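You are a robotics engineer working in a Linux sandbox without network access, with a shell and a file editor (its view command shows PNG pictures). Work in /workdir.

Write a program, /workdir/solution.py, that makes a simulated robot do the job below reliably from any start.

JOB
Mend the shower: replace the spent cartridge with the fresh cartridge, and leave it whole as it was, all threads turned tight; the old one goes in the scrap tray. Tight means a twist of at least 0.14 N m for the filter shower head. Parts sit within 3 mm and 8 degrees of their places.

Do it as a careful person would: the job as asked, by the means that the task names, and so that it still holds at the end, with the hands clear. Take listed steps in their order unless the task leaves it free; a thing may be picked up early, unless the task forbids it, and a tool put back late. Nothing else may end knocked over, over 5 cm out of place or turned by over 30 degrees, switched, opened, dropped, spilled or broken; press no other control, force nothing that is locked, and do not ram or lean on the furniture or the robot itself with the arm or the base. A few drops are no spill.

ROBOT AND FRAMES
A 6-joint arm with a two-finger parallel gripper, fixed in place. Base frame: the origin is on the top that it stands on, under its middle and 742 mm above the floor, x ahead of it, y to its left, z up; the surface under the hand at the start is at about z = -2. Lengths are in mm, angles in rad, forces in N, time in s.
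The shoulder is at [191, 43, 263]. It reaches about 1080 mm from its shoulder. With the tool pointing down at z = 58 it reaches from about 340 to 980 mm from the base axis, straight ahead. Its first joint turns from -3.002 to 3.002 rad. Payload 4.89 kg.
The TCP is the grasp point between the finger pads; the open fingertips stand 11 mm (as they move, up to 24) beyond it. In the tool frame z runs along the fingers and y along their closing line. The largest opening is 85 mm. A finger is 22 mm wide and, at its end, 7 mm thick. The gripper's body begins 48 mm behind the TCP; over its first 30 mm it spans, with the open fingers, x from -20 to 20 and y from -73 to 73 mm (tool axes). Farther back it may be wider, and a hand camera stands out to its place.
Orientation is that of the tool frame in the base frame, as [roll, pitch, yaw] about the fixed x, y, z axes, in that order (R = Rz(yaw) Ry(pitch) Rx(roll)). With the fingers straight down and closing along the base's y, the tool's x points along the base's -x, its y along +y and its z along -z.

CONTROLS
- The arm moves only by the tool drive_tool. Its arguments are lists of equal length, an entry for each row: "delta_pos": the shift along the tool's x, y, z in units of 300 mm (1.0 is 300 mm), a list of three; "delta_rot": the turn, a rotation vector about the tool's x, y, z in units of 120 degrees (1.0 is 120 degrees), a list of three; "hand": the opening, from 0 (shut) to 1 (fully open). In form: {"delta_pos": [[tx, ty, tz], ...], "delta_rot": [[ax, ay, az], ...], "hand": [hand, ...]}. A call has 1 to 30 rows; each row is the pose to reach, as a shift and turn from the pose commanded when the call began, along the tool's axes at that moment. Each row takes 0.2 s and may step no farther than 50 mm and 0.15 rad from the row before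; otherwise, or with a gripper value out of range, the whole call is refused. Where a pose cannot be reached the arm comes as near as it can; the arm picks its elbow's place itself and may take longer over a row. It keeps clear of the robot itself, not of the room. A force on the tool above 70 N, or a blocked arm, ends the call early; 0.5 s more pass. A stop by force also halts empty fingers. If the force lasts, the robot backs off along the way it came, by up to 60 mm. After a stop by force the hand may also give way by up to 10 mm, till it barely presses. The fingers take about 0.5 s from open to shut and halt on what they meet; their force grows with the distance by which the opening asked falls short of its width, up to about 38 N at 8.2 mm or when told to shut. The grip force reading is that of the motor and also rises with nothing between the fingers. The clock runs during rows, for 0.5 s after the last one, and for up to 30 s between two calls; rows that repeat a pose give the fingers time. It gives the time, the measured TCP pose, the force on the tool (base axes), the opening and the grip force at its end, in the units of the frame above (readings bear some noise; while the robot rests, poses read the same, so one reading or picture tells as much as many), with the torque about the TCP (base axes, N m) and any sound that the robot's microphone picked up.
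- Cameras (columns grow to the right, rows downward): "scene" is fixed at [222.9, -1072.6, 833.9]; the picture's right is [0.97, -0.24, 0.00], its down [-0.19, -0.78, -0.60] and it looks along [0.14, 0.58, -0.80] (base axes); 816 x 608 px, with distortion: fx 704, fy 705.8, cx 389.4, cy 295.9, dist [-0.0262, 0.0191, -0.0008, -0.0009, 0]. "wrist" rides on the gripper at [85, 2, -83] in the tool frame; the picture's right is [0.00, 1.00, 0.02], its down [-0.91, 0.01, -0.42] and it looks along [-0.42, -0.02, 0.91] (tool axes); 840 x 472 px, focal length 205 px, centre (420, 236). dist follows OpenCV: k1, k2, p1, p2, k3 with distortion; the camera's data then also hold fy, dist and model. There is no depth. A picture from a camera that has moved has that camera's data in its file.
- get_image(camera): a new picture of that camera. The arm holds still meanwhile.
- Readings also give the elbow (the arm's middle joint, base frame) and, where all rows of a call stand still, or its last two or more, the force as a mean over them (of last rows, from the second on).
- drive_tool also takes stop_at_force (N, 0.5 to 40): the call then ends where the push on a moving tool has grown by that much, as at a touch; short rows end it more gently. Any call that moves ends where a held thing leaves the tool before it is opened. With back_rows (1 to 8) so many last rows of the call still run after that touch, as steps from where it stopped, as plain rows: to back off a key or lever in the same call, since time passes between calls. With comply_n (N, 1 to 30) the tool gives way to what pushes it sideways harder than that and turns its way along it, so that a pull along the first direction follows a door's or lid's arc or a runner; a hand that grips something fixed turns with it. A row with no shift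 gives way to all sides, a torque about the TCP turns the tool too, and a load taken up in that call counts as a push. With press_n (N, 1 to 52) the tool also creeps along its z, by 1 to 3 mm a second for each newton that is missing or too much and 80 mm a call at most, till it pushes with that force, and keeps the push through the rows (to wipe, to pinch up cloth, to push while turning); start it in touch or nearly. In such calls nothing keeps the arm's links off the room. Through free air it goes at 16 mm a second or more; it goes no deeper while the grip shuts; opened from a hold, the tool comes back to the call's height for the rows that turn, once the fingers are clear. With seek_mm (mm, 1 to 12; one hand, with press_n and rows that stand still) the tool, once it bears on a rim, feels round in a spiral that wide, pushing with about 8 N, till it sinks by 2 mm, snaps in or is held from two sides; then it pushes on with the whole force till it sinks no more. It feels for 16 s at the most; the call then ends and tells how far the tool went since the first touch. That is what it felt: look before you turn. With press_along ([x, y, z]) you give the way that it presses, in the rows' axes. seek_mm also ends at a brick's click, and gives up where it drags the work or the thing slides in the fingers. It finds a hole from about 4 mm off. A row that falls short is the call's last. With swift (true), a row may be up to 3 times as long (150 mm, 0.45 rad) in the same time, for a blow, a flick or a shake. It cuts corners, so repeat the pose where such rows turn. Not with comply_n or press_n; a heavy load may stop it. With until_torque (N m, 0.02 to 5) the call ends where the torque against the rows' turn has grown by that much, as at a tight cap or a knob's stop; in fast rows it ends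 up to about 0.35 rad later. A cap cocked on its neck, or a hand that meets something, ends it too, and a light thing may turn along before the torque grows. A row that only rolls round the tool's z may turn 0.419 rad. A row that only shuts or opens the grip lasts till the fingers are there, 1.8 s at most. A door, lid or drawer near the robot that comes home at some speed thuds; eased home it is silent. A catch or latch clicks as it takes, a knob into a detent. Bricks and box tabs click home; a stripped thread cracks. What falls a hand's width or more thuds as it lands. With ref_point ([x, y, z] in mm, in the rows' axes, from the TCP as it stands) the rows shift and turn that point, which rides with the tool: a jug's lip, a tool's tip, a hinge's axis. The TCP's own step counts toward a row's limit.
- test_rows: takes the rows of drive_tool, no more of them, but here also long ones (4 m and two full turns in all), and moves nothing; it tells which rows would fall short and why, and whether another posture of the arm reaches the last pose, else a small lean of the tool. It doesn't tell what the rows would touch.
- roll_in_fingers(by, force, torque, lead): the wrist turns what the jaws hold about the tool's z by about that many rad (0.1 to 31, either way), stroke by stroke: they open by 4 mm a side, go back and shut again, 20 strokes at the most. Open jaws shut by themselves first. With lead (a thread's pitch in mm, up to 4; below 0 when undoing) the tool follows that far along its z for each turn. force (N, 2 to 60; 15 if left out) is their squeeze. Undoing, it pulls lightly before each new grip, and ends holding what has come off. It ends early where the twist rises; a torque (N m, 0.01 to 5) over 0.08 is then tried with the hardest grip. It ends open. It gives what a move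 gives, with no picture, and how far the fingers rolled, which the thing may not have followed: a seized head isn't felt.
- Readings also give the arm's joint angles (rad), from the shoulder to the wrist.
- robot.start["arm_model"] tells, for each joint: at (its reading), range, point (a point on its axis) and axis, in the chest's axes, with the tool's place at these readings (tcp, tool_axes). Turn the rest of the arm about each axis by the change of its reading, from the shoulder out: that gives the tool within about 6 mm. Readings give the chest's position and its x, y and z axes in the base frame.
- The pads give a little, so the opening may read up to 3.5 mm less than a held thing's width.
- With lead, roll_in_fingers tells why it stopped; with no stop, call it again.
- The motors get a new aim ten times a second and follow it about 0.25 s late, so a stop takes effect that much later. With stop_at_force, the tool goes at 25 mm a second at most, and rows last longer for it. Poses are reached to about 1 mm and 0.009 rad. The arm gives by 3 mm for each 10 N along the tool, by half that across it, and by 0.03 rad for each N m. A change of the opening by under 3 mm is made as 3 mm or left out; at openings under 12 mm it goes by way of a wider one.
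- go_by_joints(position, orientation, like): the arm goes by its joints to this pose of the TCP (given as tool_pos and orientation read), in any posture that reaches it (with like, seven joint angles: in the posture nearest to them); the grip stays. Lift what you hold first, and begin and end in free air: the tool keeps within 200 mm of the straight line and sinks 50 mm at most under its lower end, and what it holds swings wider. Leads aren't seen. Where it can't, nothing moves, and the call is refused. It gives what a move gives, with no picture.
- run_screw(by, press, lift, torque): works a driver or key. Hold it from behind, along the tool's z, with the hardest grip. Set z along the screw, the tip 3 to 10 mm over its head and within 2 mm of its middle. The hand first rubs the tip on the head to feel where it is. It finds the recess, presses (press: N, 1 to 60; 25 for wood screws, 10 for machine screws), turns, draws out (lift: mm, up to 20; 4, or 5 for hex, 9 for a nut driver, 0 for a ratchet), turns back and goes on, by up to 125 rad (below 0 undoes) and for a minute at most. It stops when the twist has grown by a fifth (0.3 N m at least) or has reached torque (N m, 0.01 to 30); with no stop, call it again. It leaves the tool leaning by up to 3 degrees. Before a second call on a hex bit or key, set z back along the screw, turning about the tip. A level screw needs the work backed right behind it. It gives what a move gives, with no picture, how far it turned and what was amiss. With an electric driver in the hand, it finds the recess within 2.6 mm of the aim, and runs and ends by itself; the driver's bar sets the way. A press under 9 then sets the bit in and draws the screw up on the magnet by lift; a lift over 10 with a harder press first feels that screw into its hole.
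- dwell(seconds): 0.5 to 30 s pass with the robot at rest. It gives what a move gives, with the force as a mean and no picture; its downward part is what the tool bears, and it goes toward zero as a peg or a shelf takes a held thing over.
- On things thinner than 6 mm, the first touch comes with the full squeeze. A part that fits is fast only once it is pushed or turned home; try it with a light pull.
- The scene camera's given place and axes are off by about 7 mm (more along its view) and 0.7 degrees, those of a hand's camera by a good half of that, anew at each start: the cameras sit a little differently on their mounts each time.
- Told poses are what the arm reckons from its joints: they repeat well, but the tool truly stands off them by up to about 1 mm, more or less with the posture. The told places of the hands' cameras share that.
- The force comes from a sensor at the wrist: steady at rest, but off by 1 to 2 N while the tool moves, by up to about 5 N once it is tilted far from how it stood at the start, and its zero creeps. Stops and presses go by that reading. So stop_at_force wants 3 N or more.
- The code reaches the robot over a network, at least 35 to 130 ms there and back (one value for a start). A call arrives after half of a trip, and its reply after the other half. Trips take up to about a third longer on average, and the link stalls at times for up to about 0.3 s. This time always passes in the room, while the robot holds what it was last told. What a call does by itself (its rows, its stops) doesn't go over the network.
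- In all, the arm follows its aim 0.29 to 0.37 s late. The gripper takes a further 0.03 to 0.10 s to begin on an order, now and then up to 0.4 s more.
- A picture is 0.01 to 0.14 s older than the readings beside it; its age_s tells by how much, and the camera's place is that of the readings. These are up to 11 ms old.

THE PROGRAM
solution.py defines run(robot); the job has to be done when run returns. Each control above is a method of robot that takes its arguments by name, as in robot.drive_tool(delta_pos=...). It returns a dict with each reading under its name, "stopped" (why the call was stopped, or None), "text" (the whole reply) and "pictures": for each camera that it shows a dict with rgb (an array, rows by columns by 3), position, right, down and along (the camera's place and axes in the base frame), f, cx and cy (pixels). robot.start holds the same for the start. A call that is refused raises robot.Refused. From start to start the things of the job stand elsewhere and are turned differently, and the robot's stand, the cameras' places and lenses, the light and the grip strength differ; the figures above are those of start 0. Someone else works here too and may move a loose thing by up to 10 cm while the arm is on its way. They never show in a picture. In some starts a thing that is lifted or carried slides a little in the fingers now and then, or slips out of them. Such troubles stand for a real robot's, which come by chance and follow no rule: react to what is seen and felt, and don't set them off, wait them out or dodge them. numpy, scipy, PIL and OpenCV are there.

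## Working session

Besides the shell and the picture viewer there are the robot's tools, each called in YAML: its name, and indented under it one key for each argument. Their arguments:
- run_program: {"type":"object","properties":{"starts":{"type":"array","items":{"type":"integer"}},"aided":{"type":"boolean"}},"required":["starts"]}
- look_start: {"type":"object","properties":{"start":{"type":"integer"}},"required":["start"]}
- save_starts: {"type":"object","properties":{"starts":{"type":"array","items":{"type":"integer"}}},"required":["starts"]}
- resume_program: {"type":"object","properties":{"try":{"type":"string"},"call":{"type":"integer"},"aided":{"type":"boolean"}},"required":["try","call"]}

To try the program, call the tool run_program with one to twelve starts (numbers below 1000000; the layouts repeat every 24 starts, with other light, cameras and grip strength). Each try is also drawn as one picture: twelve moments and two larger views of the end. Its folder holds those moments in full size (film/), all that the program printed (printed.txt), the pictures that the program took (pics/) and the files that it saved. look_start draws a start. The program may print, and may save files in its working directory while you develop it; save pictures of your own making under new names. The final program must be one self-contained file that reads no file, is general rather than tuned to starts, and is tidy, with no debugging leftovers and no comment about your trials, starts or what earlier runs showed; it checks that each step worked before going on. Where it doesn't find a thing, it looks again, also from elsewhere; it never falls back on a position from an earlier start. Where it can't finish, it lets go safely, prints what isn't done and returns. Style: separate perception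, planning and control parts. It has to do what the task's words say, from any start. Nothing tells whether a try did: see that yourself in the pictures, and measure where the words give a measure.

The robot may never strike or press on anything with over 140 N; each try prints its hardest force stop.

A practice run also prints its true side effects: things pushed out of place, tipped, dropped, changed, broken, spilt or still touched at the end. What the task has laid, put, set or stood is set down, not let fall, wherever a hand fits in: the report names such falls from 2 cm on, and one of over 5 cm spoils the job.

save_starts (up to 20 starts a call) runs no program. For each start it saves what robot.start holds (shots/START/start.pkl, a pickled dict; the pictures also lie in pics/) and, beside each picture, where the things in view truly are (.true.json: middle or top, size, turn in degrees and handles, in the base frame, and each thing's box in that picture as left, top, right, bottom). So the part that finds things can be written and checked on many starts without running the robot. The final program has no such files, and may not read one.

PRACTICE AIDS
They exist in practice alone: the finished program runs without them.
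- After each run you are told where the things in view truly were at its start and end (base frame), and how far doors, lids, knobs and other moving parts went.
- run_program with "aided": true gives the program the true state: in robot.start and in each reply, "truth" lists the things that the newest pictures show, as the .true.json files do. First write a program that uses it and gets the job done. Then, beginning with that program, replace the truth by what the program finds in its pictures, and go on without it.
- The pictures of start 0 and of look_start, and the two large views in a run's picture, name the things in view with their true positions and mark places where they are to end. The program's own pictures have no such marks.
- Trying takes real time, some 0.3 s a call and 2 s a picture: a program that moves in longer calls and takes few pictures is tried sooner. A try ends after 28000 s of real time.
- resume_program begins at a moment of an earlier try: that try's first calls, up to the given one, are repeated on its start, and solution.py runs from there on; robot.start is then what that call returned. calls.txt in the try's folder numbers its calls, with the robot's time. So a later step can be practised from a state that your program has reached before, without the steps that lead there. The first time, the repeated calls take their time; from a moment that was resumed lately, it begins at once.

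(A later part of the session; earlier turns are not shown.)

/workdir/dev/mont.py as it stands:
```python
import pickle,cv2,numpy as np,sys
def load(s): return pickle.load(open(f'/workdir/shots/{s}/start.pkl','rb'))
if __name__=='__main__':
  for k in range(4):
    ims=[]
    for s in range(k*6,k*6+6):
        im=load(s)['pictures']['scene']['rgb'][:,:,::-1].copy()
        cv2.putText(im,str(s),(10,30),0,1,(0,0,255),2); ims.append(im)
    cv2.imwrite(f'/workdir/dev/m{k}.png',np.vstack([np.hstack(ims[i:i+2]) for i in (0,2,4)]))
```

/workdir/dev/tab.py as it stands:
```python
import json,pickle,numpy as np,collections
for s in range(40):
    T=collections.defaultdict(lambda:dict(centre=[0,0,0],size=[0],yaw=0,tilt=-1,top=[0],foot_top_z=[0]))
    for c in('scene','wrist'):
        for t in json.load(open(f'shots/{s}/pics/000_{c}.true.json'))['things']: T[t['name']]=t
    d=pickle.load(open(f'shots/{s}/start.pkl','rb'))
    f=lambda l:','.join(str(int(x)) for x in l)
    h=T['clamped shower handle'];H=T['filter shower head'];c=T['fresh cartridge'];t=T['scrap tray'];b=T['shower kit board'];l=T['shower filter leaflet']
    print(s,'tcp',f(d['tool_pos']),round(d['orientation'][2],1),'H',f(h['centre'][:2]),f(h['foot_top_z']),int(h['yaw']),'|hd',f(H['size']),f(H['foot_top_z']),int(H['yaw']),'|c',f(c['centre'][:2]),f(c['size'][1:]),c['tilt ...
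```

View /workdir/dev/m2.png

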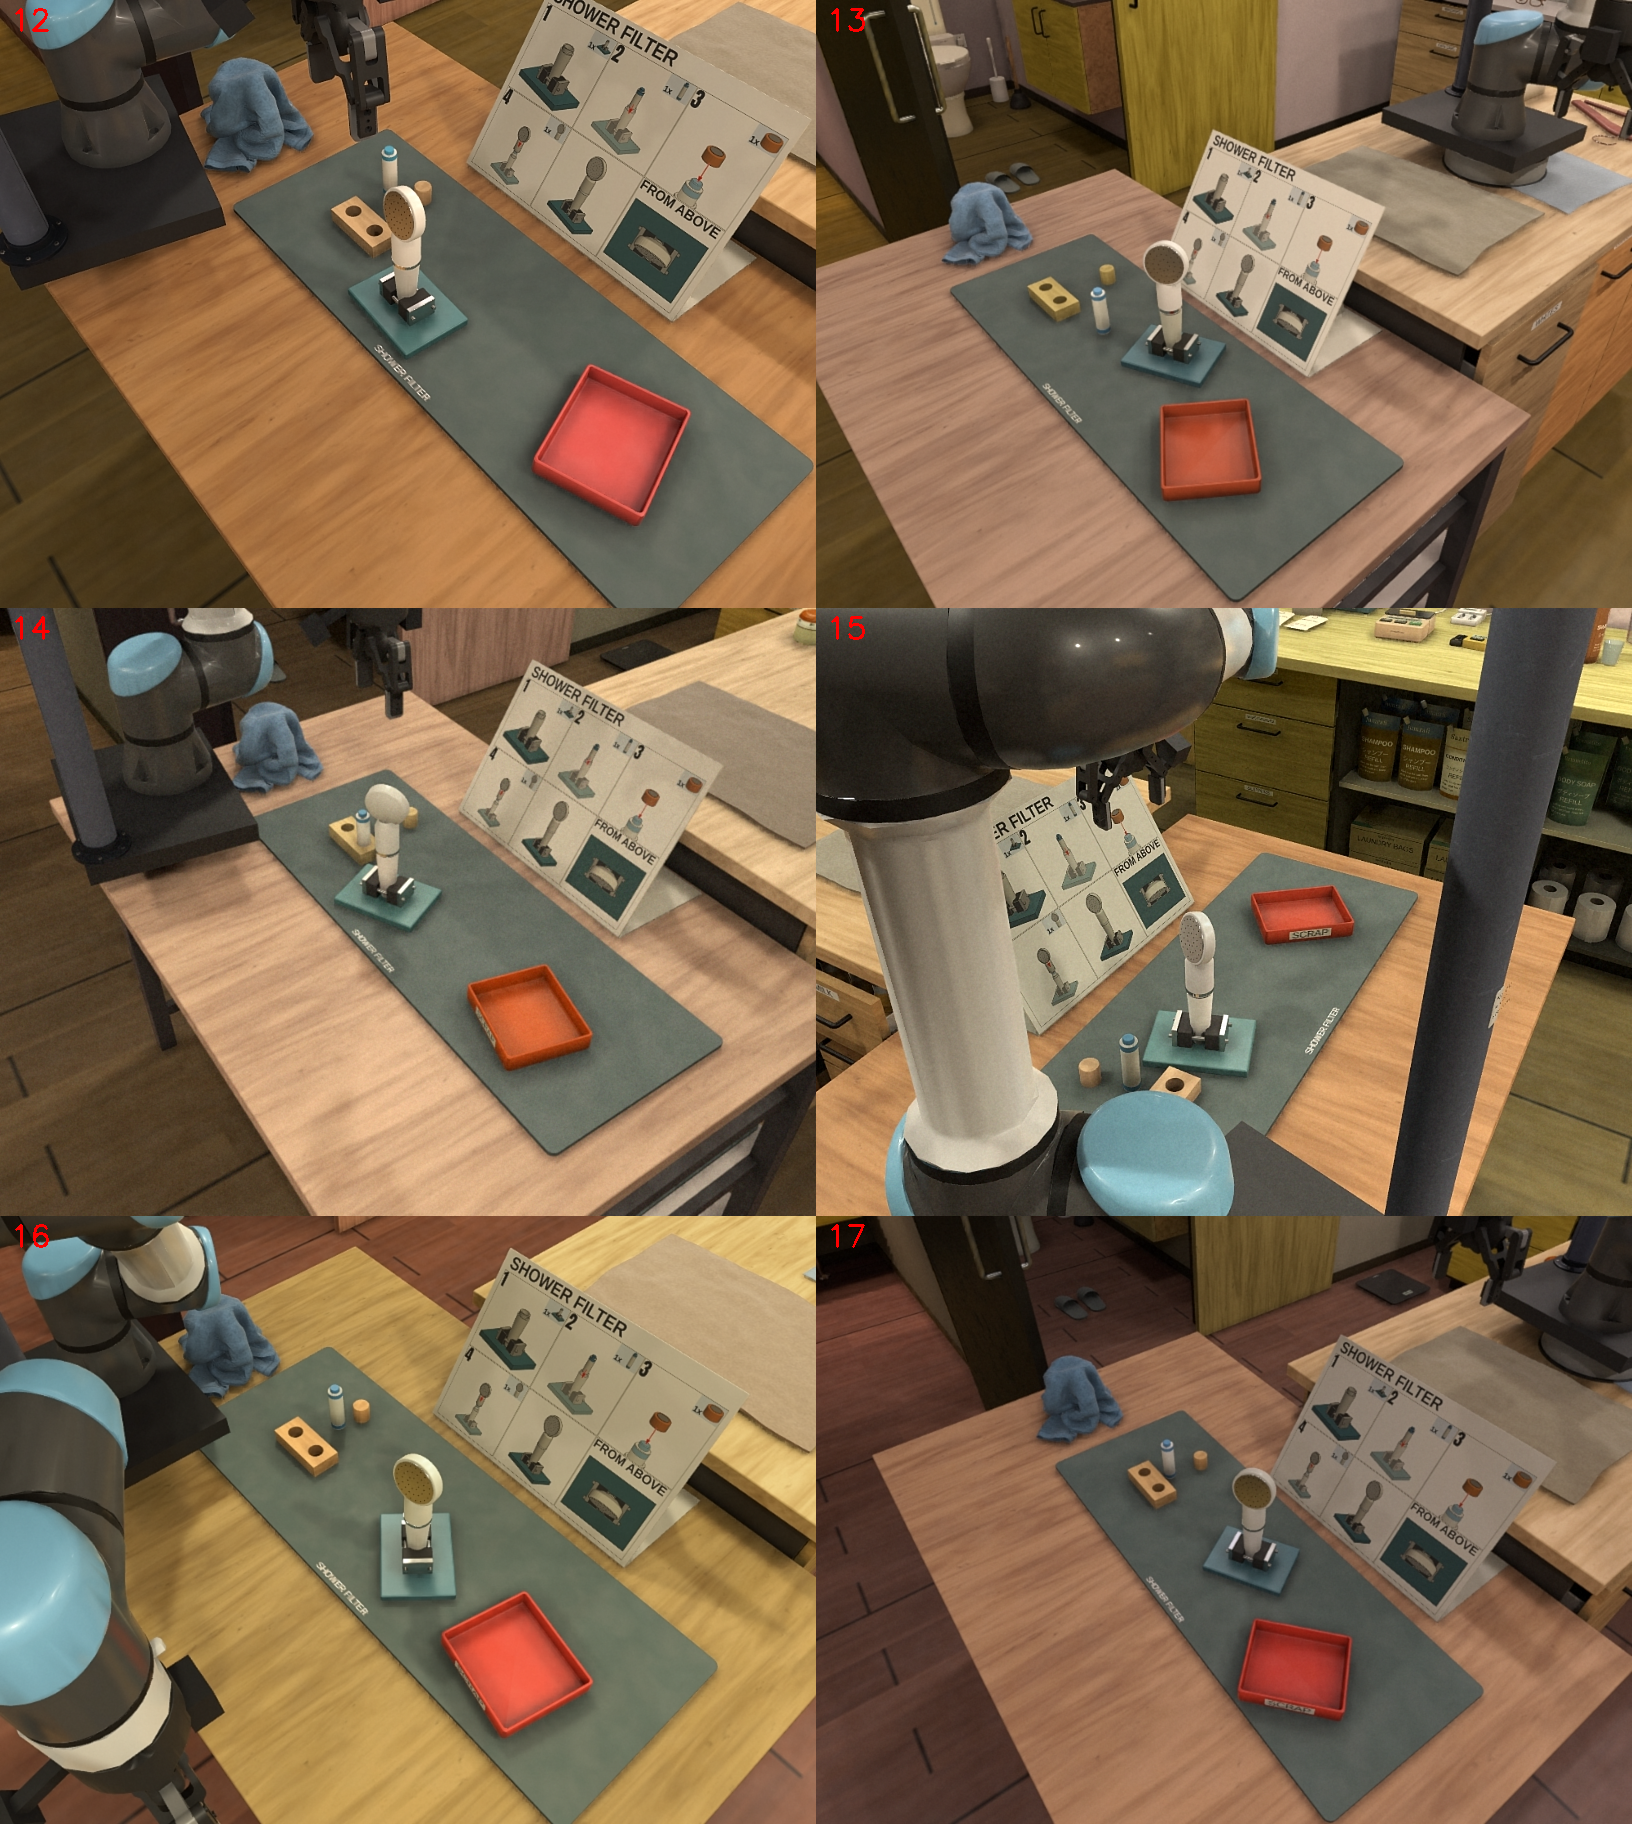

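View /workdir/dev/m3.png

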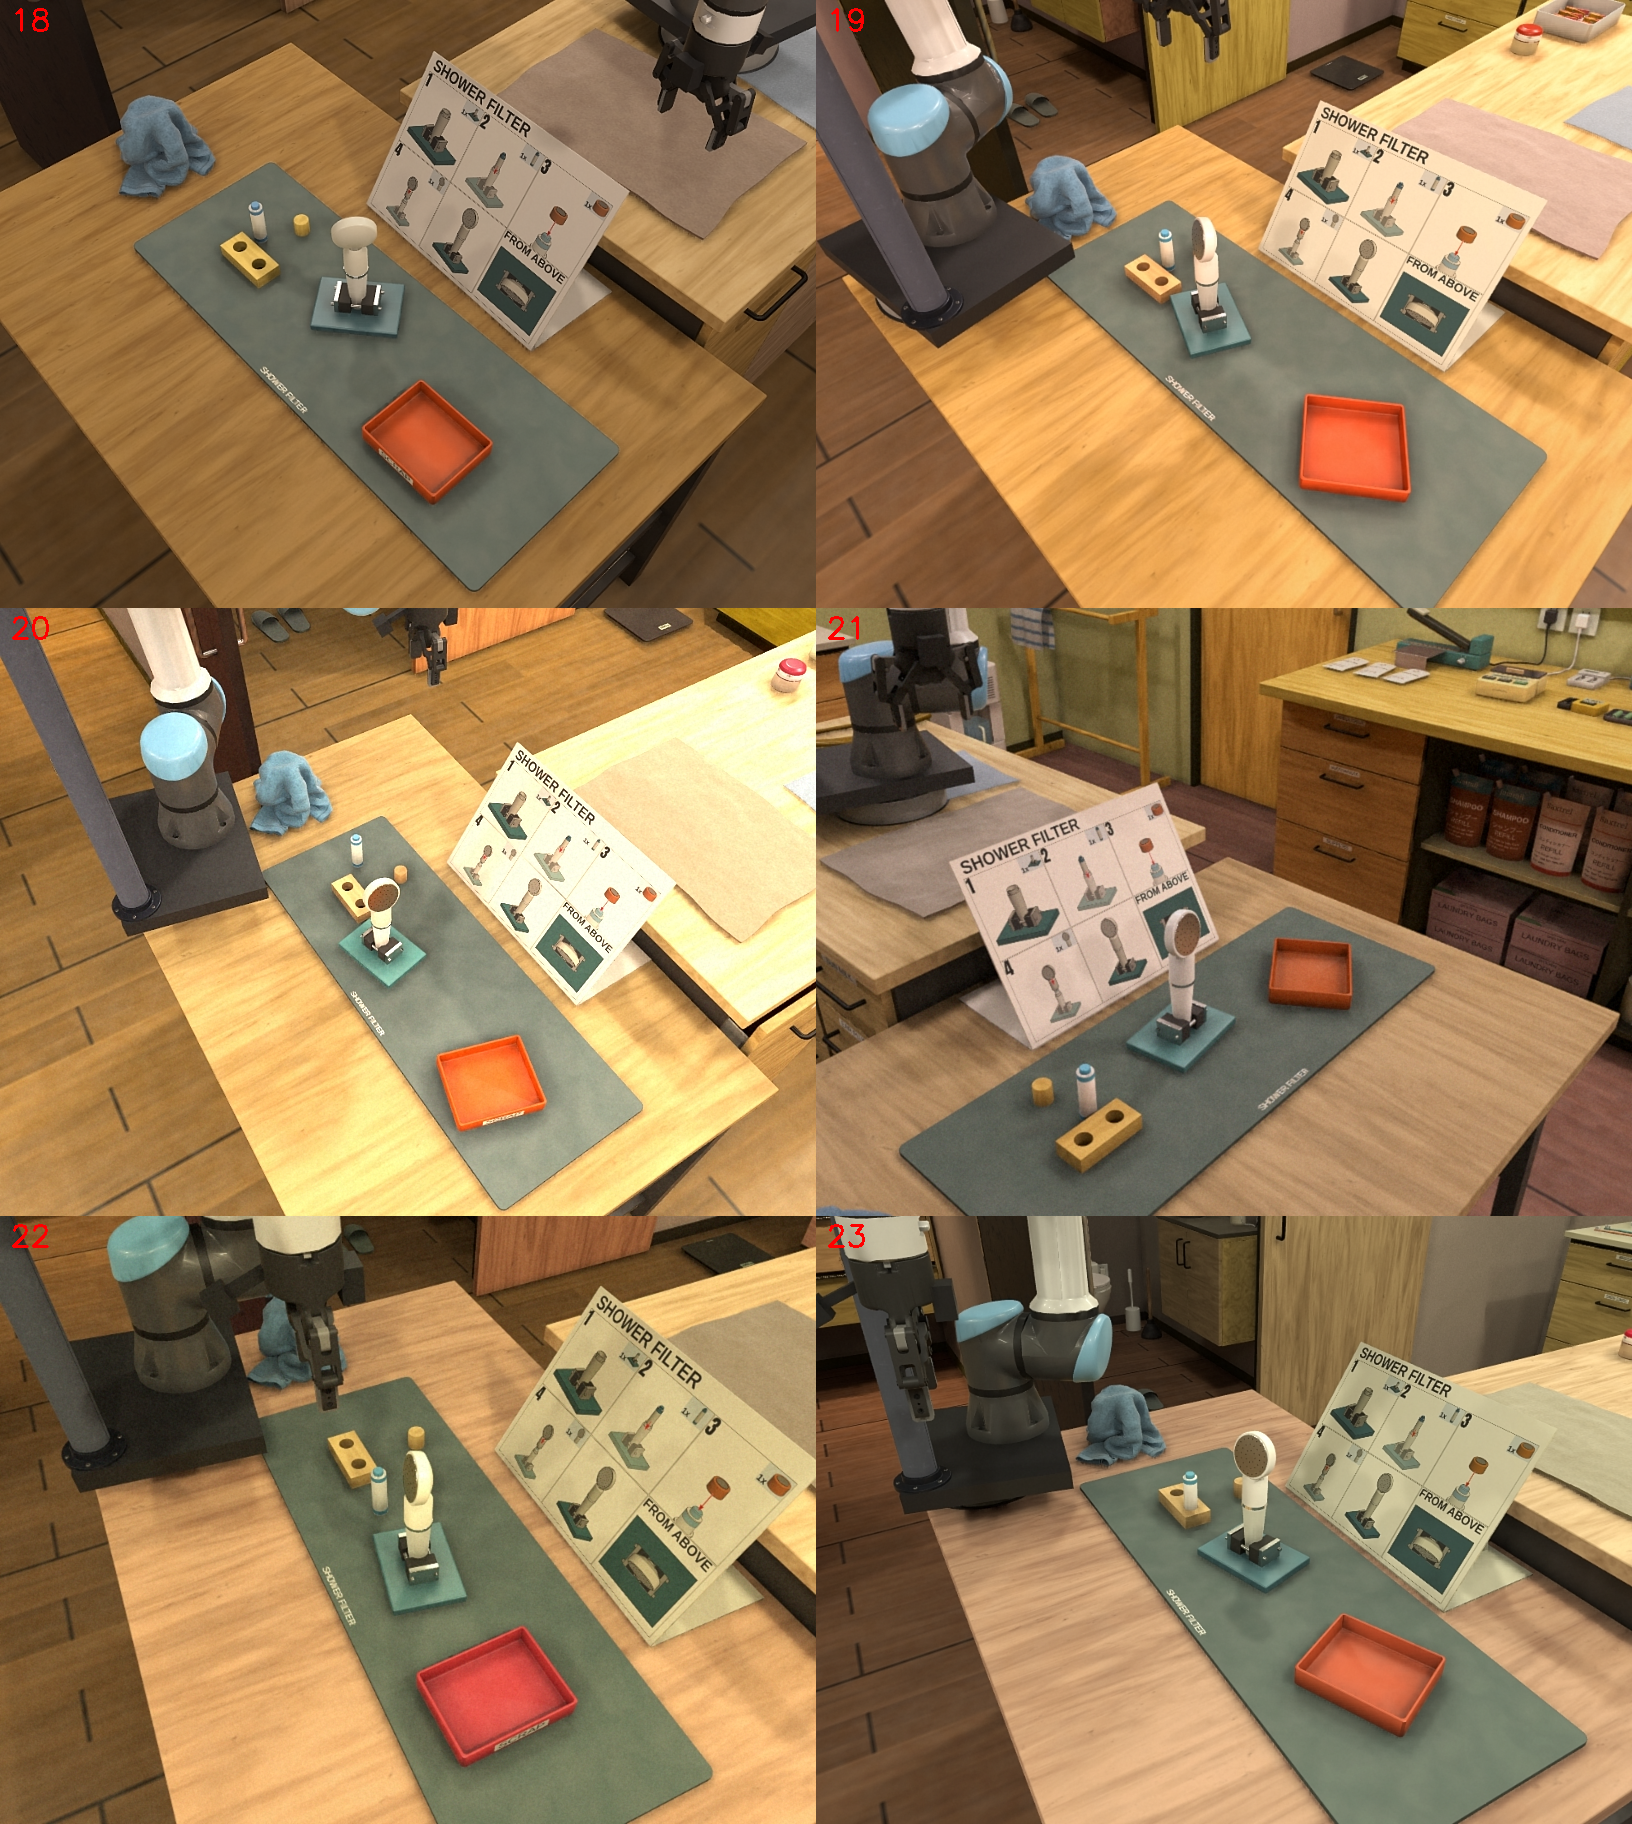

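```bash
cd /workdir; sed -i "s/f(t\['top'\])/f(t.get('top',t.get('centre')))/" dev/tab.py; python3 dev/tab.py | head -27; python3 -c "
import sys; sys.path.insert(0,'dev')
from mont import *
im=load(12)['pictures']['scene']['rgb'][:,:,::-1]
cv2.imwrite('dev/a.png',cv2.resize(im[0:330,460:816],None,fx=3.2,fy=3.2,interpolation=cv2.INTER_CUBIC))"
```

```text
0 tcp 328,-388,351 -3.1 H 453,-541 6,115 -90 |hd 68,37,117 107,223 108 |c 377,-238 23,87 0 |t 406,-730,10 142,109 |b 383,-488 -81 |l 665,-455 []
1 tcp 278,-498,418 3.1 H 286,-462 -1,112 -72 |hd 70,38,121 104,225 120 |c 312,-246 24,90 0 |t 207,-790,3 130,121 |b 270,-545 -93 |l 549,-573 []
2 tcp 368,393,244 -3.1 H 935,80 -103,9 75 |hd 70,38,120 2,122 -64 |c 940,-183 23,90 0 |t 932,320,-99 148,114 |b 0,0 0 |l 0,0 []
3 tcp -199,-750,374 -3.1 H 203,-469 1,112 -92 |hd 69,38,118 104,223 177 |c 341,-284 23,89 0 |t 233,-746,5 137,122 |b 0,0 0 |l 0,0 []
4 tcp 162,-467,353 3.1 H 266,-483 5,114 -79 |hd 68,37,117 106,222 37 |c 282,-321 23,87 0 |t 211,-773,9 131,125 |b 247,-560 -90 |l 0,0 []
5 tcp 379,-513,386 -3.1 H 278,-503 1,112 -85 |hd 69,37,118 103,221 44 |c 371,-235 23,88 0 |t 350,-728,15 144,135,28 |b 345,-480 -84 |l 631,-379 []
6 tcp 422,156,426 3.1 H 432,-98 3,116 -44 |hd 70,38,121 108,229 101 |c 394,74 24,90 0 |t 632,-347,7 134,122 |b 0,0 0 |l 0,0 []
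7 tcp 456,-133,339 -3.1 H 405,-462 0,114 -37 |hd 71,39,122 105,226 -37 |c 311,-289 24,91 0 |t 393,-696,4 135,115 |b 0,0 0 |l 679,-416 ['blue pyjama top']
8 tcp 207,-417,393 -3.1 H 326,-525 3,112 -74 |hd 68,37,117 105,222 141 |c 356,-287 23,87 0 |t 342,-769,7 149,114 |b 348,-538 -87 |l 0,0 []
9 tcp 170,-583,391 -3.1 H 391,-453 1,113 -61 |hd 70,38,121 104,224 -61 |c 352,-235 24,90 0 |t 404,-713,4 128,128 |b 0,0 0 |l 0,0 []
10 tcp 146,-465,353 3.1 H 373,-446 0,114 -76 |hd 71,39,122 105,227 -76 |c 361,-134 24,91 0 |t 393,-644,4 142,120 |b 361,-388 -79 |l 0,0 []
11 tcp 494,-184,324 -3.1 H 891,-186 -104,2 104 |hd 66,36,114 -4,110 98 |c 912,-406 22,85 0 |t 971,72,-100 138,127 |b 0,0 0 |l 674,-110 ['brown hand towel']
12 tcp 238,-481,413 3.1 H 332,-405 -2,104 -80 |hd 66,36,114 95,209 -80 |c 411,-182 22,85 0 |t 456,-699,2 145,120 |b 0,0 0 |l 0,0 []
13 tcp 427,372,316 -3.1 H 876,1 -106,7 120 |hd 70,38,121 0,121 128 |c 934,-138 24,90 0 |t 956,210,-102 145,122 |b 0,0 0 |l 0,0 []
14 tcp 282,-419,397 3.1 H 310,-372 -1,109 -56 |hd 69,38,118 101,220 129 |c 325,-241 23,89 0 |t 374,-696,3 131,115 |b 385,-448 -82 |l 0,0 []
15 tcp 441,-339,356 3.1 H 342,-354 2,116 -147 |hd 71,39,122 109,230 161 |c 358,-233 24,91 0 |t 423,-706,6 143,111 |b 376,-466 -78 |l 670,-409 []
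16 tcp -158,-759,364 3.1 H 258,-548 0,113 -128 |hd 70,38,121 104,224 -79 |c 325,-258 24,90 0 |t 249,-763,4 144,126 |b 0,0 0 |l 0,0 []
17 tcp 563,43,308 -3.1 H 901,42 -108,0 126 |hd 67,37,115 -9,106 126 |c 925,-224 23,86 0 |t 957,253,-104 138,112 |b 0,0 0 |l 639,75 ['brown hand towel']
18 tcp 483,330,247 -3.1 H 899,129 -107,2 141 |hd 68,37,117 -6,111 -25 |c 965,-94 23,87 0 |t 941,399,-102 138,112 |b 0,0 0 |l 640,124 ['brown hand towel']
19 tcp 354,-329,410 -3.1 H 224,-464 5,116 -123 |hd 69,38,119 107,226 -123 |c 280,-315 23,89 0 |t 161,-788,9 134,128 |b 0,0 0 |l 0,0 []
20 tcp 536,-37,386 -3.1 H 329,-371 7,115 -65 |hd 67,37,116 106,222 8 |c 355,-140 23,86 0 |t 411,-697,11 141,120 |b 0,0 0 |l 0,0 []
21 tcp 523,-42,328 -3.1 H 880,146 -103,7 112 |hd 68,37,118 -2,115 112 |c 955,-52 23,88 0 |t 877,404,-99 142,118 |b 0,0 0 |l 638,129 ['brown hand towel']
22 tcp 208,-428,345 -3.1 H 313,-452 1,110 -95 |hd 68,37,117 101,218 -95 |c 295,-327 23,87 0 |t 338,-674,16 158,121,29 |b 339,-444 -83 |l 0,0 []
23 tcp -14,-479,364 -3.1 H 405,-424 5,119 -62 |hd 71,39,122 110,232 -62 |c 343,-275 24,91 0 |t 460,-715,9 138,119 |b 0,0 0 |l 0,0 []
24 tcp 379,-315,401 3.1 H 453,-541 6,115 -90 |hd 68,37,117 107,223 108 |c 377,-238 23,87 0 |t 406,-730,10 142,109 |b 383,-488 -81 |l 665,-455 []
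25 tcp 291,-503,376 3.1 H 286,-462 -1,112 -72 |hd 70,38,121 104,225 120 |c 312,-246 24,90 0 |t 207,-790,3 130,121 |b 270,-545 -93 |l 549,-573 []
26 tcp 559,-16,292 -3.1 H 935,80 -103,9 75 |hd 70,38,120 2,122 -64 |c 940,-182 23,90 0 |t 932,321,-99 148,114 |b 0,0 0 |l 653,26 ['brown hand towel']
```

View /workdir/dev/a.png

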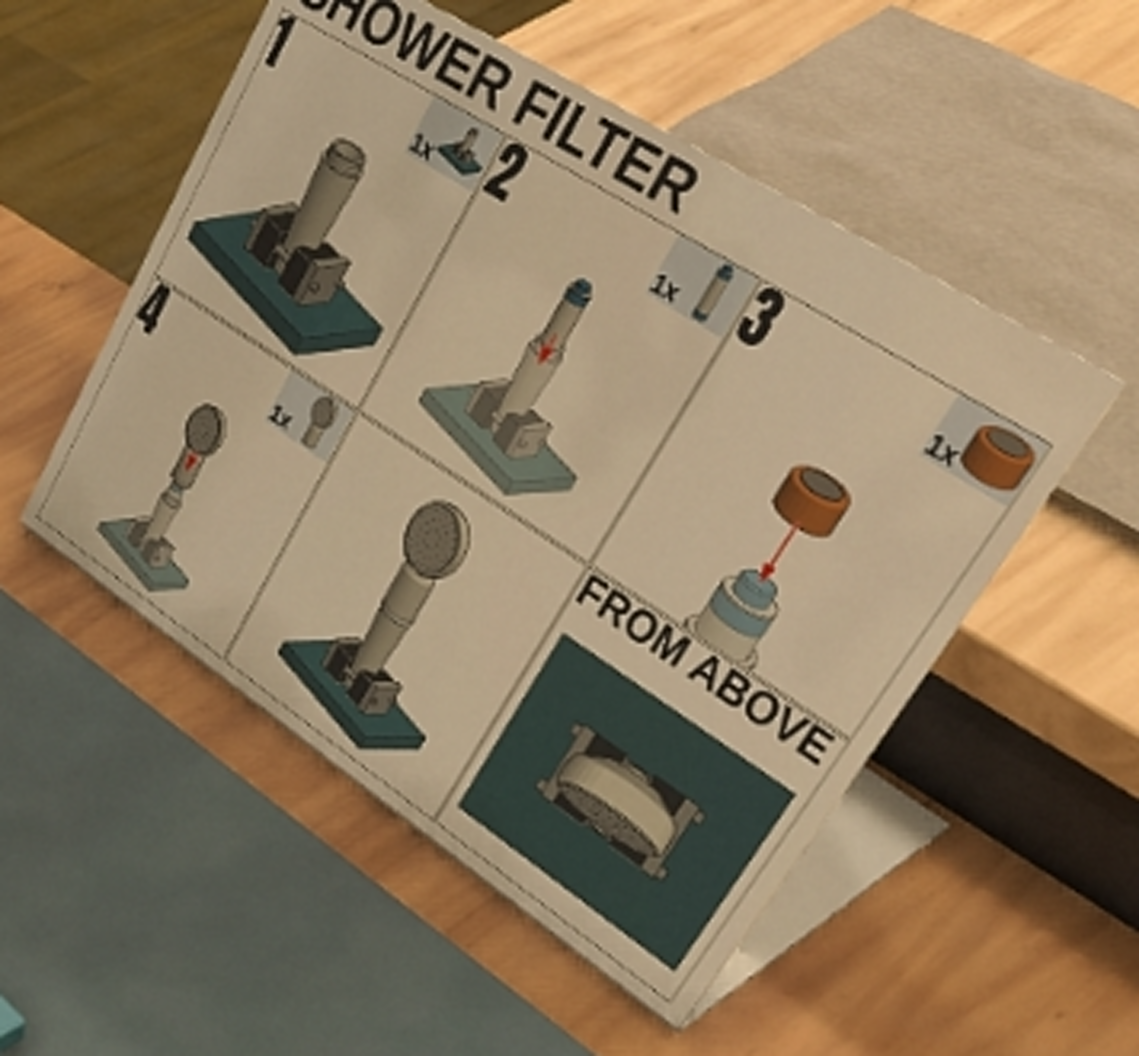

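```bash
cd /workdir; cat > dev/lib0.py <<'E'
import numpy as np, cv2, pickle, json
from scipy.spatial.transform import Rotation as Rot
np.set_printoptions(precision=2, suppress=True, linewidth=200)
def down(yaw, tilt=0.0):
    """tool x (camera side) points along heading yaw; tilt>0 leans the fingers toward -x of the tool"""
    c,s=np.cos(yaw),np.sin(yaw)
    return np.array([[c,s,0],[s,-c,0],[0,0,-1.]])@Rot.from_rotvec([0,-tilt,0]).as_matrix()
class Arm:
    def __init__(s,robot):
        s.r=robot; s.take(robot.start); s.hand=min(1,robot.start['opening']/85); s.n=0
    def take(s,rep):
        s.last=rep; s.p=np.array(rep['tool_pos']); s.R=Rot.from_euler('xyz',rep['orientation']).as_matrix()
        s.yaw=np.arctan2(s.R[1,0],s.R[0,0]); return rep
    def log(s,tag=''):
        r=s.last
        print(tag,'t',r['time_s'],'p',r['tool_pos'],'o',r['orientation'],'F',r['wrist_force'],'T',r['wrist_torque'],'op',r['opening'],r['gripper_force'],'j6',r['joint angles'][-1],'stop',r['stopped'],{k:v for k,v in r.items() if k not in('time_s','tool_pos','orientation','wrist_force','wrist_torque','opening','gripper_force','joint angles','stopped','text','pictures','truth','elbow','chest position','chest axes','arm_model')})
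    def move(s,p=None,R=None,hand=None,step=40,turn=0.14,hold=0,**kw):
        p=s.p if p is None else np.array(p,float); R=s.R if R is None else R
        if hand is not None: s.hand=hand/85
        d=s.R.T@(p-s.p); w=Rot.from_matrix(s.R.T@R).as_rotvec()
        n=int(max(1,np.ceil(np.linalg.norm(d)/step),np.ceil(np.linalg.norm(w)/turn)))
        if n+hold>30:
            f=25/n
            s.move(s.p+f*(p-s.p),s.R@Rot.from_rotvec(w*f).as_matrix(),step=step,turn=turn,**kw)
            if s.last['stopped']: return s.last
            return s.move(p,R,step=step,turn=turn,hold=hold,**kw)
        fr=[min(1,(i+1)/n) for i in range(n+hold)]
        return s.take(s.r.drive_tool(delta_pos=[(d*f/300).tolist() for f in fr],delta_rot=[(w*f/np.radians(120)).tolist() for f in fr],hand=[s.hand]*len(fr),**kw))
    def rows(s,dp,dr,hand=None,**kw):
        if hand is not None: s.hand=hand/85
        return s.take(s.r.drive_tool(delta_pos=(np.array(dp)/300).tolist(),delta_rot=(np.array(dr)/np.radians(120)).tolist(),hand=[s.hand]*len(dp),**kw))
    def pic(s,cam='wrist'):
        rep=s.r.get_image(camera=cam); s.truth=rep.get('truth'); return rep['pictures'][cam]
def tr(rep): return {t['name']:t for t in rep.get('truth',[])}
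E
cat > dev/e1.py <<'E'
def run(robot):
    a=Arm(robot); print(robot.start['truth']); T=tr(robot.start)
    h=T['filter shower head']; c=np.array(h['centre']); top=h['foot_top_z'][1]
    y0=np.radians(h['yaw'])
    a.move([c[0],c[1],top+50],down(y0)); a.log(); print(a.last['text']); print(a.last['pictures'].keys())
    a.pic()
    for dy in (np.pi/2,np.pi,):
        a.move([c[0],c[1],top+30],down(y0+dy)); a.log(); a.pic()
    a.move([c[0],c[1],top-30],down(y0+np.pi),step=15); a.log(); a.pic()
    a.move([c[0],c[1],top-30],down(y0+np.pi),step=15); a.log()
    for o in (40,34,31,28,25,22,19,0):
        a.move(hand=o,hold=2); a.log(o)
    a.pic(); a.pic('scene')
E
cat dev/lib0.py dev/e1.py > solution.py
```

```text
(no output)
```

run_program:
  starts: [0]
  aided: true

```text
start 0: the program ran to its end; ended at 23 s after 19 calls; force stops 0; side effects: sh head is still touched; picture: runs/003_start0/film.png
truly, at the start (base frame, mm): clamped shower handle middle [453.0, -541.0, 60.0], turned -90.0 degrees; fresh cartridge middle [377.0, -238.0, 49.0], turned 118.0 degrees; filter shower head middle [453.0, -541.0, 165.0], turned 108.0 degrees; scrap tray top [406.0, -730.0, 10.0], turned -121.0 degrees; shower kit board middle [383.0, -488.0, 16.0], turned -81.0 degrees; shower filter leaflet middle [665.0, -455.0, 131.0], turned -79.0 degrees
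truly, at the end (base frame, mm): clamped shower handle middle [453.0, -541.0, 60.0], turned -90.0 degrees; fresh cartridge middle [377.0, -238.0, 49.0], turned 118.0 degrees; filter shower head middle [454.0, -541.0, 165.0], turned 108.0 degrees; scrap tray top [406.0, -730.0, 10.0], turned -121.0 degrees; shower kit board middle [383.0, -488.0, 16.0], turned -81.0 degrees; shower filter leaflet middle [665.0, -455.0, 131.0], turned -79.0 degrees; scrap tray middle [406.0, -730.0, 21.0], turned -121.0 degrees
 0.1 j6 -1.459 stop None {"joints allow a turn about the tool's z of": [4.363, -1.571]}
 t 9.1 p [452.6, -541.2, 253.7] o [3.138, 0.002, -1.26] F [-0.2, 0.1, -0.1] T [0.01, -0.01, 0.0] op 85.3 0.0 j6 -3.025 stop None {"joints allow a turn about the tool's z of": [5.934, 0.0]}
 t 10.9 p [452.9, -541.0, 192.0] o [-3.137, 0.0, -1.255] F [0.4, 0.2, 0.1] T [-0.01, 0.07, 0.02] op 85.3 0.0 j6 -3.033 stop None {"joints allow a turn about the tool's z of": [5.934, 0.0]}
 t 11.9 p [453.5, -541.2, 193.2] o [-3.138, -0.002, -1.255] F [0.3, 0.4, -0.4] T [-0.05, 0.03, 0.02] op 85.3 0.0 j6 -3.032 stop None {"joints allow a turn about the tool's z of": [5.934, 0.0]}
40 t 13.4 p [453.3, -541.3, 193.3] o [-3.14, 0.0, -1.255] F [-0.1, -0.3, 0.0] T [0.05, -0.02, 0.01] op 40.8 0.0 j6 -3.032 stop None {'mean force': [-0.21, -0.16, -0.07], "joints allow a turn about the tool's z of": [5.934, 0.0]}
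34 t 14.7 p [453.4, -541.3, 193.3] o [-3.14, 0.0, -1.255] F [-0.5, -0.3, -0.1] T [0.05, -0.07, 0.01] op 33.5 0.1 j6 -3.032 stop None {'mean force': [-0.33, -0.24, 0.01], "joints allow a turn about the tool's z of": [5.934, 0.0]}
31 t 16.0 p [453.4, -541.3, 193.2] o [-3.14, 0.0, -1.255] F [-0.2, -0.3, -0.1] T [0.05, -0.04, 0.01] op 30.8 0.1 j6 -3.032 stop None {'mean force': [-0.34, -0.24, -0.01], "joints allow a turn about the tool's z of": [5.934, 0.0]}
28 t 17.3 p [453.1, -541.4, 193.3] o [-3.138, 0.0, -1.255] F [-1.6, -0.5, 0.3] T [0.01, -0.03, 0.01] op 28.4 1.3 j6 -3.032 stop None {'mean force': [-1.32, -0.39, 0.2], "joints allow a turn about the tool's z of": [5.934, 0.0]}
25 t 18.8 p [453.3, -541.3, 193.3] o [-3.13, -0.002, -1.255] F [-0.6, -0.1, 0.1] T [0.18, -0.38, 0.04] op 28.1 17.2 j6 -3.035 stop None {'mean force': [-0.71, -0.2, 0.05], "joints allow a turn about the tool's z of": [5.934, 0.0]}
22 t 20.1 p [453.3, -541.3, 193.2] o [-3.129, -0.002, -1.262] F [-1.5, -0.1, 0.1] T [0.14, -0.55, -0.02] op 28.1 21.6 j6 -3.028 stop None {'mean force': [-0.97, -0.01, 0.04], "joints allow a turn about the tool's z of": [5.934, 0.0]}
19 t 21.4 p [453.8, -541.3, 193.1] o [-3.108, -0.002, -1.262] F [0.8, 0.0, -0.2] T [0.39, -0.99, 0.0] op 28.1 35.3 j6 -3.035 stop None {'mean force': [0.2, -0.28, -0.08], "joints allow a turn about the tool's z of": [5.934, 0.0]}
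0 t 22.6 p [453.7, -541.3, 193.1] o [-3.107, -0.002, -1.262] F [0.7, 0.3, 0.1] T [0.39, -1.01, -0.01] op 28.1 35.1 j6 -3.035 stop None {'mean force': [0.88, 0.26, -0.17], "joints allow a turn about the tool's z of": [5.934, 0.0]}
```

```bash
cd /workdir; ls runs runs/003_start0 runs/003_start0/pics; head -c 3500 runs/003_start0/printed.txt | tail -c 2300; cat runs/003_start0/calls.txt | head -5; cat > dev/mo.py <<'E'
import sys,cv2,numpy as np
# mo.py out cols scale x0,y0,x1,y1 files...
out,cols,sc,box=sys.argv[1:5]; cols=int(cols); sc=float(sc)
ims=[]
for f in sys.argv[5:]:
    im=cv2.imread(f)
    if box!='-':
        x0,y0,x1,y1=map(int,box.split(',')); im=im[y0:y1,x0:x1]
    im=cv2.resize(im,None,fx=sc,fy=sc,interpolation=cv2.INTER_CUBIC if sc>1 else cv2.INTER_AREA)
    cv2.putText(im,'/'.join(f.replace('/pics','').split('/')[-2:])[:-4],(3,12),0,0.4,(255,0,255),1); ims.append(im)
H=max(i.shape[0] for i in ims);W=max(i.shape[1] for i in ims)
ims=[cv2.copyMakeBorder(i,0,H-i.shape[0],0,W-i.shape[1],0) for i in ims]
while len(ims)%cols: ims.append(ims[0]*0)
cv2.imwrite(out,np.vstack([np.hstack(ims[i:i+cols]) for i in range(0,len(ims),cols)]))
E
python3 dev/mo.py dev/a.png 2 1 - runs/003_start0/pics/*wrist.png
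```

```text
runs:
003_start0

runs/003_start0:
calls.txt
film
film.png
pics
printed.txt
solution.py

runs/003_start0/pics:
000_scene.json
000_scene.png
000_wrist.json
000_wrist.png
002_wrist.json
002_wrist.png
005_wrist.json
005_wrist.png
007_wrist.json
007_wrist.png
010_wrist.json
010_wrist.png
022_wrist.json
022_wrist.png
023_scene.json
023_scene.png
force: 0.1
joint angles: [-1.143, 0.452, 0.0, 1.459, 1.913, 1.573, 0.11]
elbow: [143.0, -166.1, 645.0]
joints allow a turn about the tool's z of: [2.793, -3.142]
chest position: [-0.0, 0.0, 263.1]
chest axes: [[1.0, 0.0, 0.0], [0.0, 1.0, 0.0], [0.0, 0.0, 1.0]]
dict_keys([])
 t 5.8 p [453.0, -540.4, 252.8] o [3.14, 0.002, -2.827] F [0.1, -0.1, 0.1] T [0.03, 0.03, 0.02] op 85.3 0.1 j6 -1.459 stop None {"joints allow a turn about the tool's z of": [4.363, -1.571]}
 t 9.1 p [452.6, -541.2, 253.7] o [3.138, 0.002, -1.26] F [-0.2, 0.1, -0.1] T [0.01, -0.01, 0.0] op 85.3 0.0 j6 -3.025 stop None {"joints allow a turn about the tool's z of": [5.934, 0.0]}
 t 10.9 p [452.9, -541.0, 192.0] o [-3.137, 0.0, -1.255] F [0.4, 0.2, 0.1] T [-0.01, 0.07, 0.02] op 85.3 0.0 j6 -3.033 stop None {"joints allow a turn about the tool's z of": [5.934, 0.0]}
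 t 11.9 p [453.5, -541.2, 193.2] o [-3.138, -0.002, -1.255] F [0.3, 0.4, -0.4] T [-0.05, 0.03, 0.02] op 85.3 0.0 j6 -3.032 stop None {"joints allow a turn about the tool's z of": [5.934, 0.0]}
40 t 13.4 p [453.3, -541.3, 193.3] o [-3.14, 0.0, -1.255] F [-0.1, -0.3, 0.0] T [0.05, -0.02, 0.01] op 40.8 0.0 j6 -3.032 stop None {'mean force': [-0.21, -0.16, -0.07], "joints allow a turn about the tool's z of": [5.934, 0.0]}
34 t 14.7 p [453.4, -541.3, 193.3] o [-3.14, 0.0, -1.255] F [-0.5, -0.3, -0.1] T [0.05, -0.07, 0.01] op 33.5 0.1 j6 -3.032 stop None {'mean force': [-0.33, -0.24, 0.01], "joints allow a turn about the tool's z of": [5.934, 0.0]}
31 t 16.0 p [453.4, -541.3, 193.2] o [-3.14, 0.0, -1.255] F [-0.2, -0.3, -0.1] T [0.05, -0.04, 0.01] op 30.8 0.1 j6 -3.032 stop None {'mean force': [-0.34, -0.24, -0.01], "joints allow a turn about the tool's z of": [5.934, 0.0]}
28 t 17.3 p [453.1, -541.4, 193.3] o [-3.138, 0.0, -1.255] F [-1.6, -0.5, 0.3] T [0.01, -0.03, 0.01] op 28.4 1.3 j6 -3.032 stop None {'mean force': [-1.32, -0.39, 0.2], "joints allow a turn about the tool's z of": [5.934, 0.0]}
25 t 18.8 p [453.3, -541.3, 193.3] o [-3.13, -0.002, -1.255] F [-0.6, -0.1, 0.1] T [0.18, -0.38, 0.04] op 28.1 17.2 j6 -3.035 stop None {'mean force': [-0.71, -0.2, 0.05], "joints allow a turn about the tool's z of": [5.934, 0.0]}
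22 t 20.1 p [453.3, -541.3, 193.2] o [-3.129, -0.002, -1.262] F [-1.5, -0.1, 0.1] T [0.14, -0.55, -0.02] op 28.1 21.1 2.6 s drive_tool
2 2.7 s get_image
3 5.8 s drive_tool
4 6.0 s get_image
5 9.1 s drive_tool
```

View /workdir/dev/a.png

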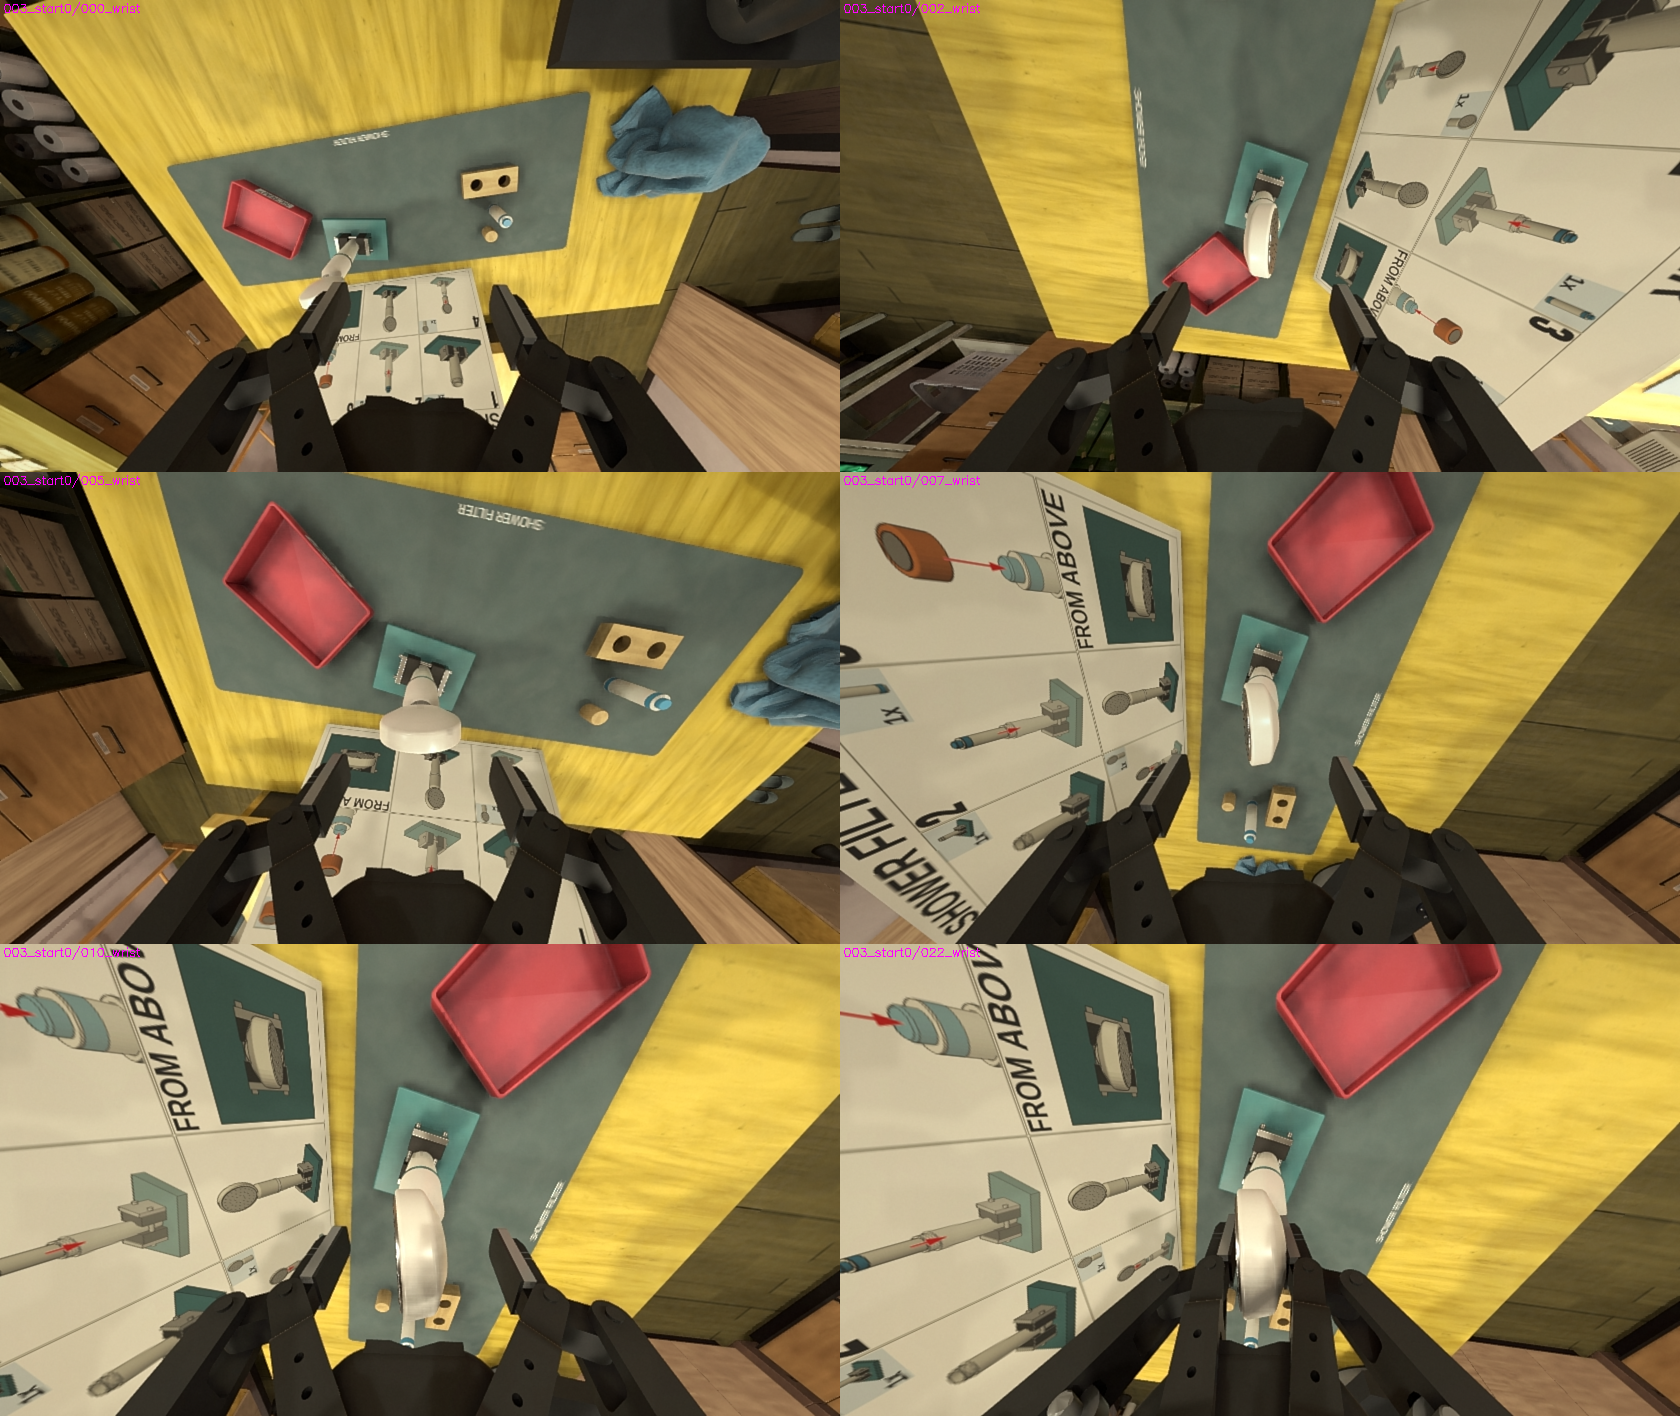

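```bash
cd /workdir; sed -i "s/'arm_model')})/'arm_model',\"joints allow a turn about the tool's z of\")})/" dev/lib0.py; cat > dev/e1.py <<'E'
def run(robot):
    a=Arm(robot); T=tr(robot.start)
    h=T['filter shower head']; c=np.array(h['centre']); top=h['foot_top_z'][1]
    y0=np.radians(h['yaw'])
    a.move([c[0],c[1],top+50],down(y0))
    for dy in (0,np.pi/2):
        u=np.array([np.cos(y0+dy),np.sin(y0+dy),0])
        a.move([c[0],c[1],top+50]+u*50,down(y0+dy))
        a.move([c[0],c[1],top+50]+u*50,down(y0+dy,0.8))
        a.move([c[0],c[1],top-40]+u*20,down(y0+dy,0.8),step=15);a.log(); a.pic()
        a.move([c[0],c[1],top+50]+u*50,down(y0+dy,0.8))
    a.move([c[0],c[1],top+50],down(y0))
    for dy in (0,np.pi/2):
      for dz in (14,19,24,34):
        a.move([c[0],c[1],top-dz],down(y0+dy),step=15);a.move([c[0],c[1],top-dz],down(y0+dy),step=15);
        a.move(hand=0,hold=4); a.log(dz)
        if dz==24: a.pic()
        a.move(hand=85,hold=2)
E
cat dev/lib0.py dev/e1.py > solution.py
```

```text
(no output)
```

run_program:
  starts: [0]
  aided: true

```text
start 0: the program ran to its end; ended at 69 s after 46 calls; force stops 0; side effects: the hand isn't clear of sh head; picture: runs/004_start0/film.png
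truly, at the start (base frame, mm): clamped shower handle middle [453.0, -541.0, 60.0], turned -90.0 degrees; fresh cartridge middle [377.0, -238.0, 49.0], turned 118.0 degrees; filter shower head middle [453.0, -541.0, 165.0], turned 108.0 degrees; scrap tray top [406.0, -730.0, 10.0], turned -121.0 degrees; shower kit board middle [383.0, -488.0, 16.0], turned -81.0 degrees; shower filter leaflet middle [665.0, -455.0, 131.0], turned -79.0 degrees
truly, at the end (base frame, mm): clamped shower handle middle [453.0, -541.0, 60.0], turned -90.0 degrees; fresh cartridge middle [377.0, -238.0, 49.0], turned 118.0 degrees; filter shower head middle [453.0, -541.0, 165.0], turned 107.0 degrees; scrap tray top [406.0, -730.0, 10.0], turned -121.0 degrees; shower kit board middle [383.0, -488.0, 16.0], turned -81.0 degrees; shower filter leaflet middle [665.0, -455.0, 131.0], turned -79.0 degrees; scrap tray middle [406.0, -730.0, 21.0], turned -121.0 degrees
 t 7.7 p [447.3, -521.9, 183.0] o [-3.136, 0.797, 1.892] F [-0.3, 1.5, 0.6] T [-0.12, 0.03, -0.04] op 85.3 0.0 j6 0.108 stop None {}
 t 16.5 p [434.0, -546.0, 182.8] o [3.136, 0.808, -2.827] F [0.7, 1.7, 2.0] T [-0.24, 0.29, -0.16] op 85.3 0.0 j6 -1.852 stop None {}
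14 t 25.9 p [452.5, -540.3, 209.0] o [3.138, -0.005, 1.887] F [-3.5, 1.4, 0.9] T [0.08, -0.21, 0.02] op 25.1 37.5 j6 0.108 stop None {'mean force': [-2.47, 1.06, 0.74]}
19 t 31.9 p [452.2, -541.1, 204.6] o [3.128, 0.005, 1.888] F [-2.9, 0.1, 2.6] T [0.18, -0.4, 0.0] op 25.9 37.9 j6 0.103 stop None {'mean force': [-1.99, 0.31, 1.65]}
24 t 38.1 p [452.8, -541.2, 198.8] o [3.122, 0.003, 1.887] F [-1.7, 0.3, 0.5] T [0.16, -0.62, 0.04] op 26.5 37.6 j6 0.103 stop None {'mean force': [-0.91, 0.1, 0.43]}
34 t 43.8 p [453.9, -540.7, 189.3] o [3.112, -0.007, 1.88] F [3.1, 0.3, -0.2] T [0.31, -0.96, 0.03] op 28.4 35.9 j6 0.108 stop None {'mean force': [2.08, 0.27, 0.01]}
14 t 51.4 p [452.5, -540.9, 209.2] o [3.141, 0.002, -2.831] F [0.3, 0.2, 2.6] T [0.07, 0.07, -0.01] op 66.4 37.7 j6 -1.456 stop None {'mean force': [0.28, 0.17, 2.13]}
19 t 56.6 p [453.8, -540.7, 204.8] o [-3.142, 0.002, -2.822] F [-0.2, 1.2, 2.4] T [0.01, 0.01, 0.01] op 67.5 37.5 j6 -1.464 stop None {'mean force': [-0.27, 1.06, 1.76]}
24 t 61.8 p [453.0, -540.7, 199.3] o [3.141, -0.005, -2.828] F [0.4, 0.4, 0.6] T [0.01, 0.04, -0.01] op 67.5 38.3 j6 -1.457 stop None {'mean force': [0.3, 1.12, 0.8]}
34 t 67.1 p [453.4, -540.8, 190.0] o [-3.14, -0.002, -2.827] F [0.3, 0.9, 2.6] T [0.0, 0.03, -0.01] op 67.5 37.7 j6 -1.457 stop None {'mean force': [0.23, 0.85, 2.04]}
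```

```bash
cd /workdir; python3 dev/mo.py dev/a.png 2 2.2 270,90,570,400 $(ls runs/004_start0/pics/*wrist.png | tail -4)
```

```text
(no output)
```

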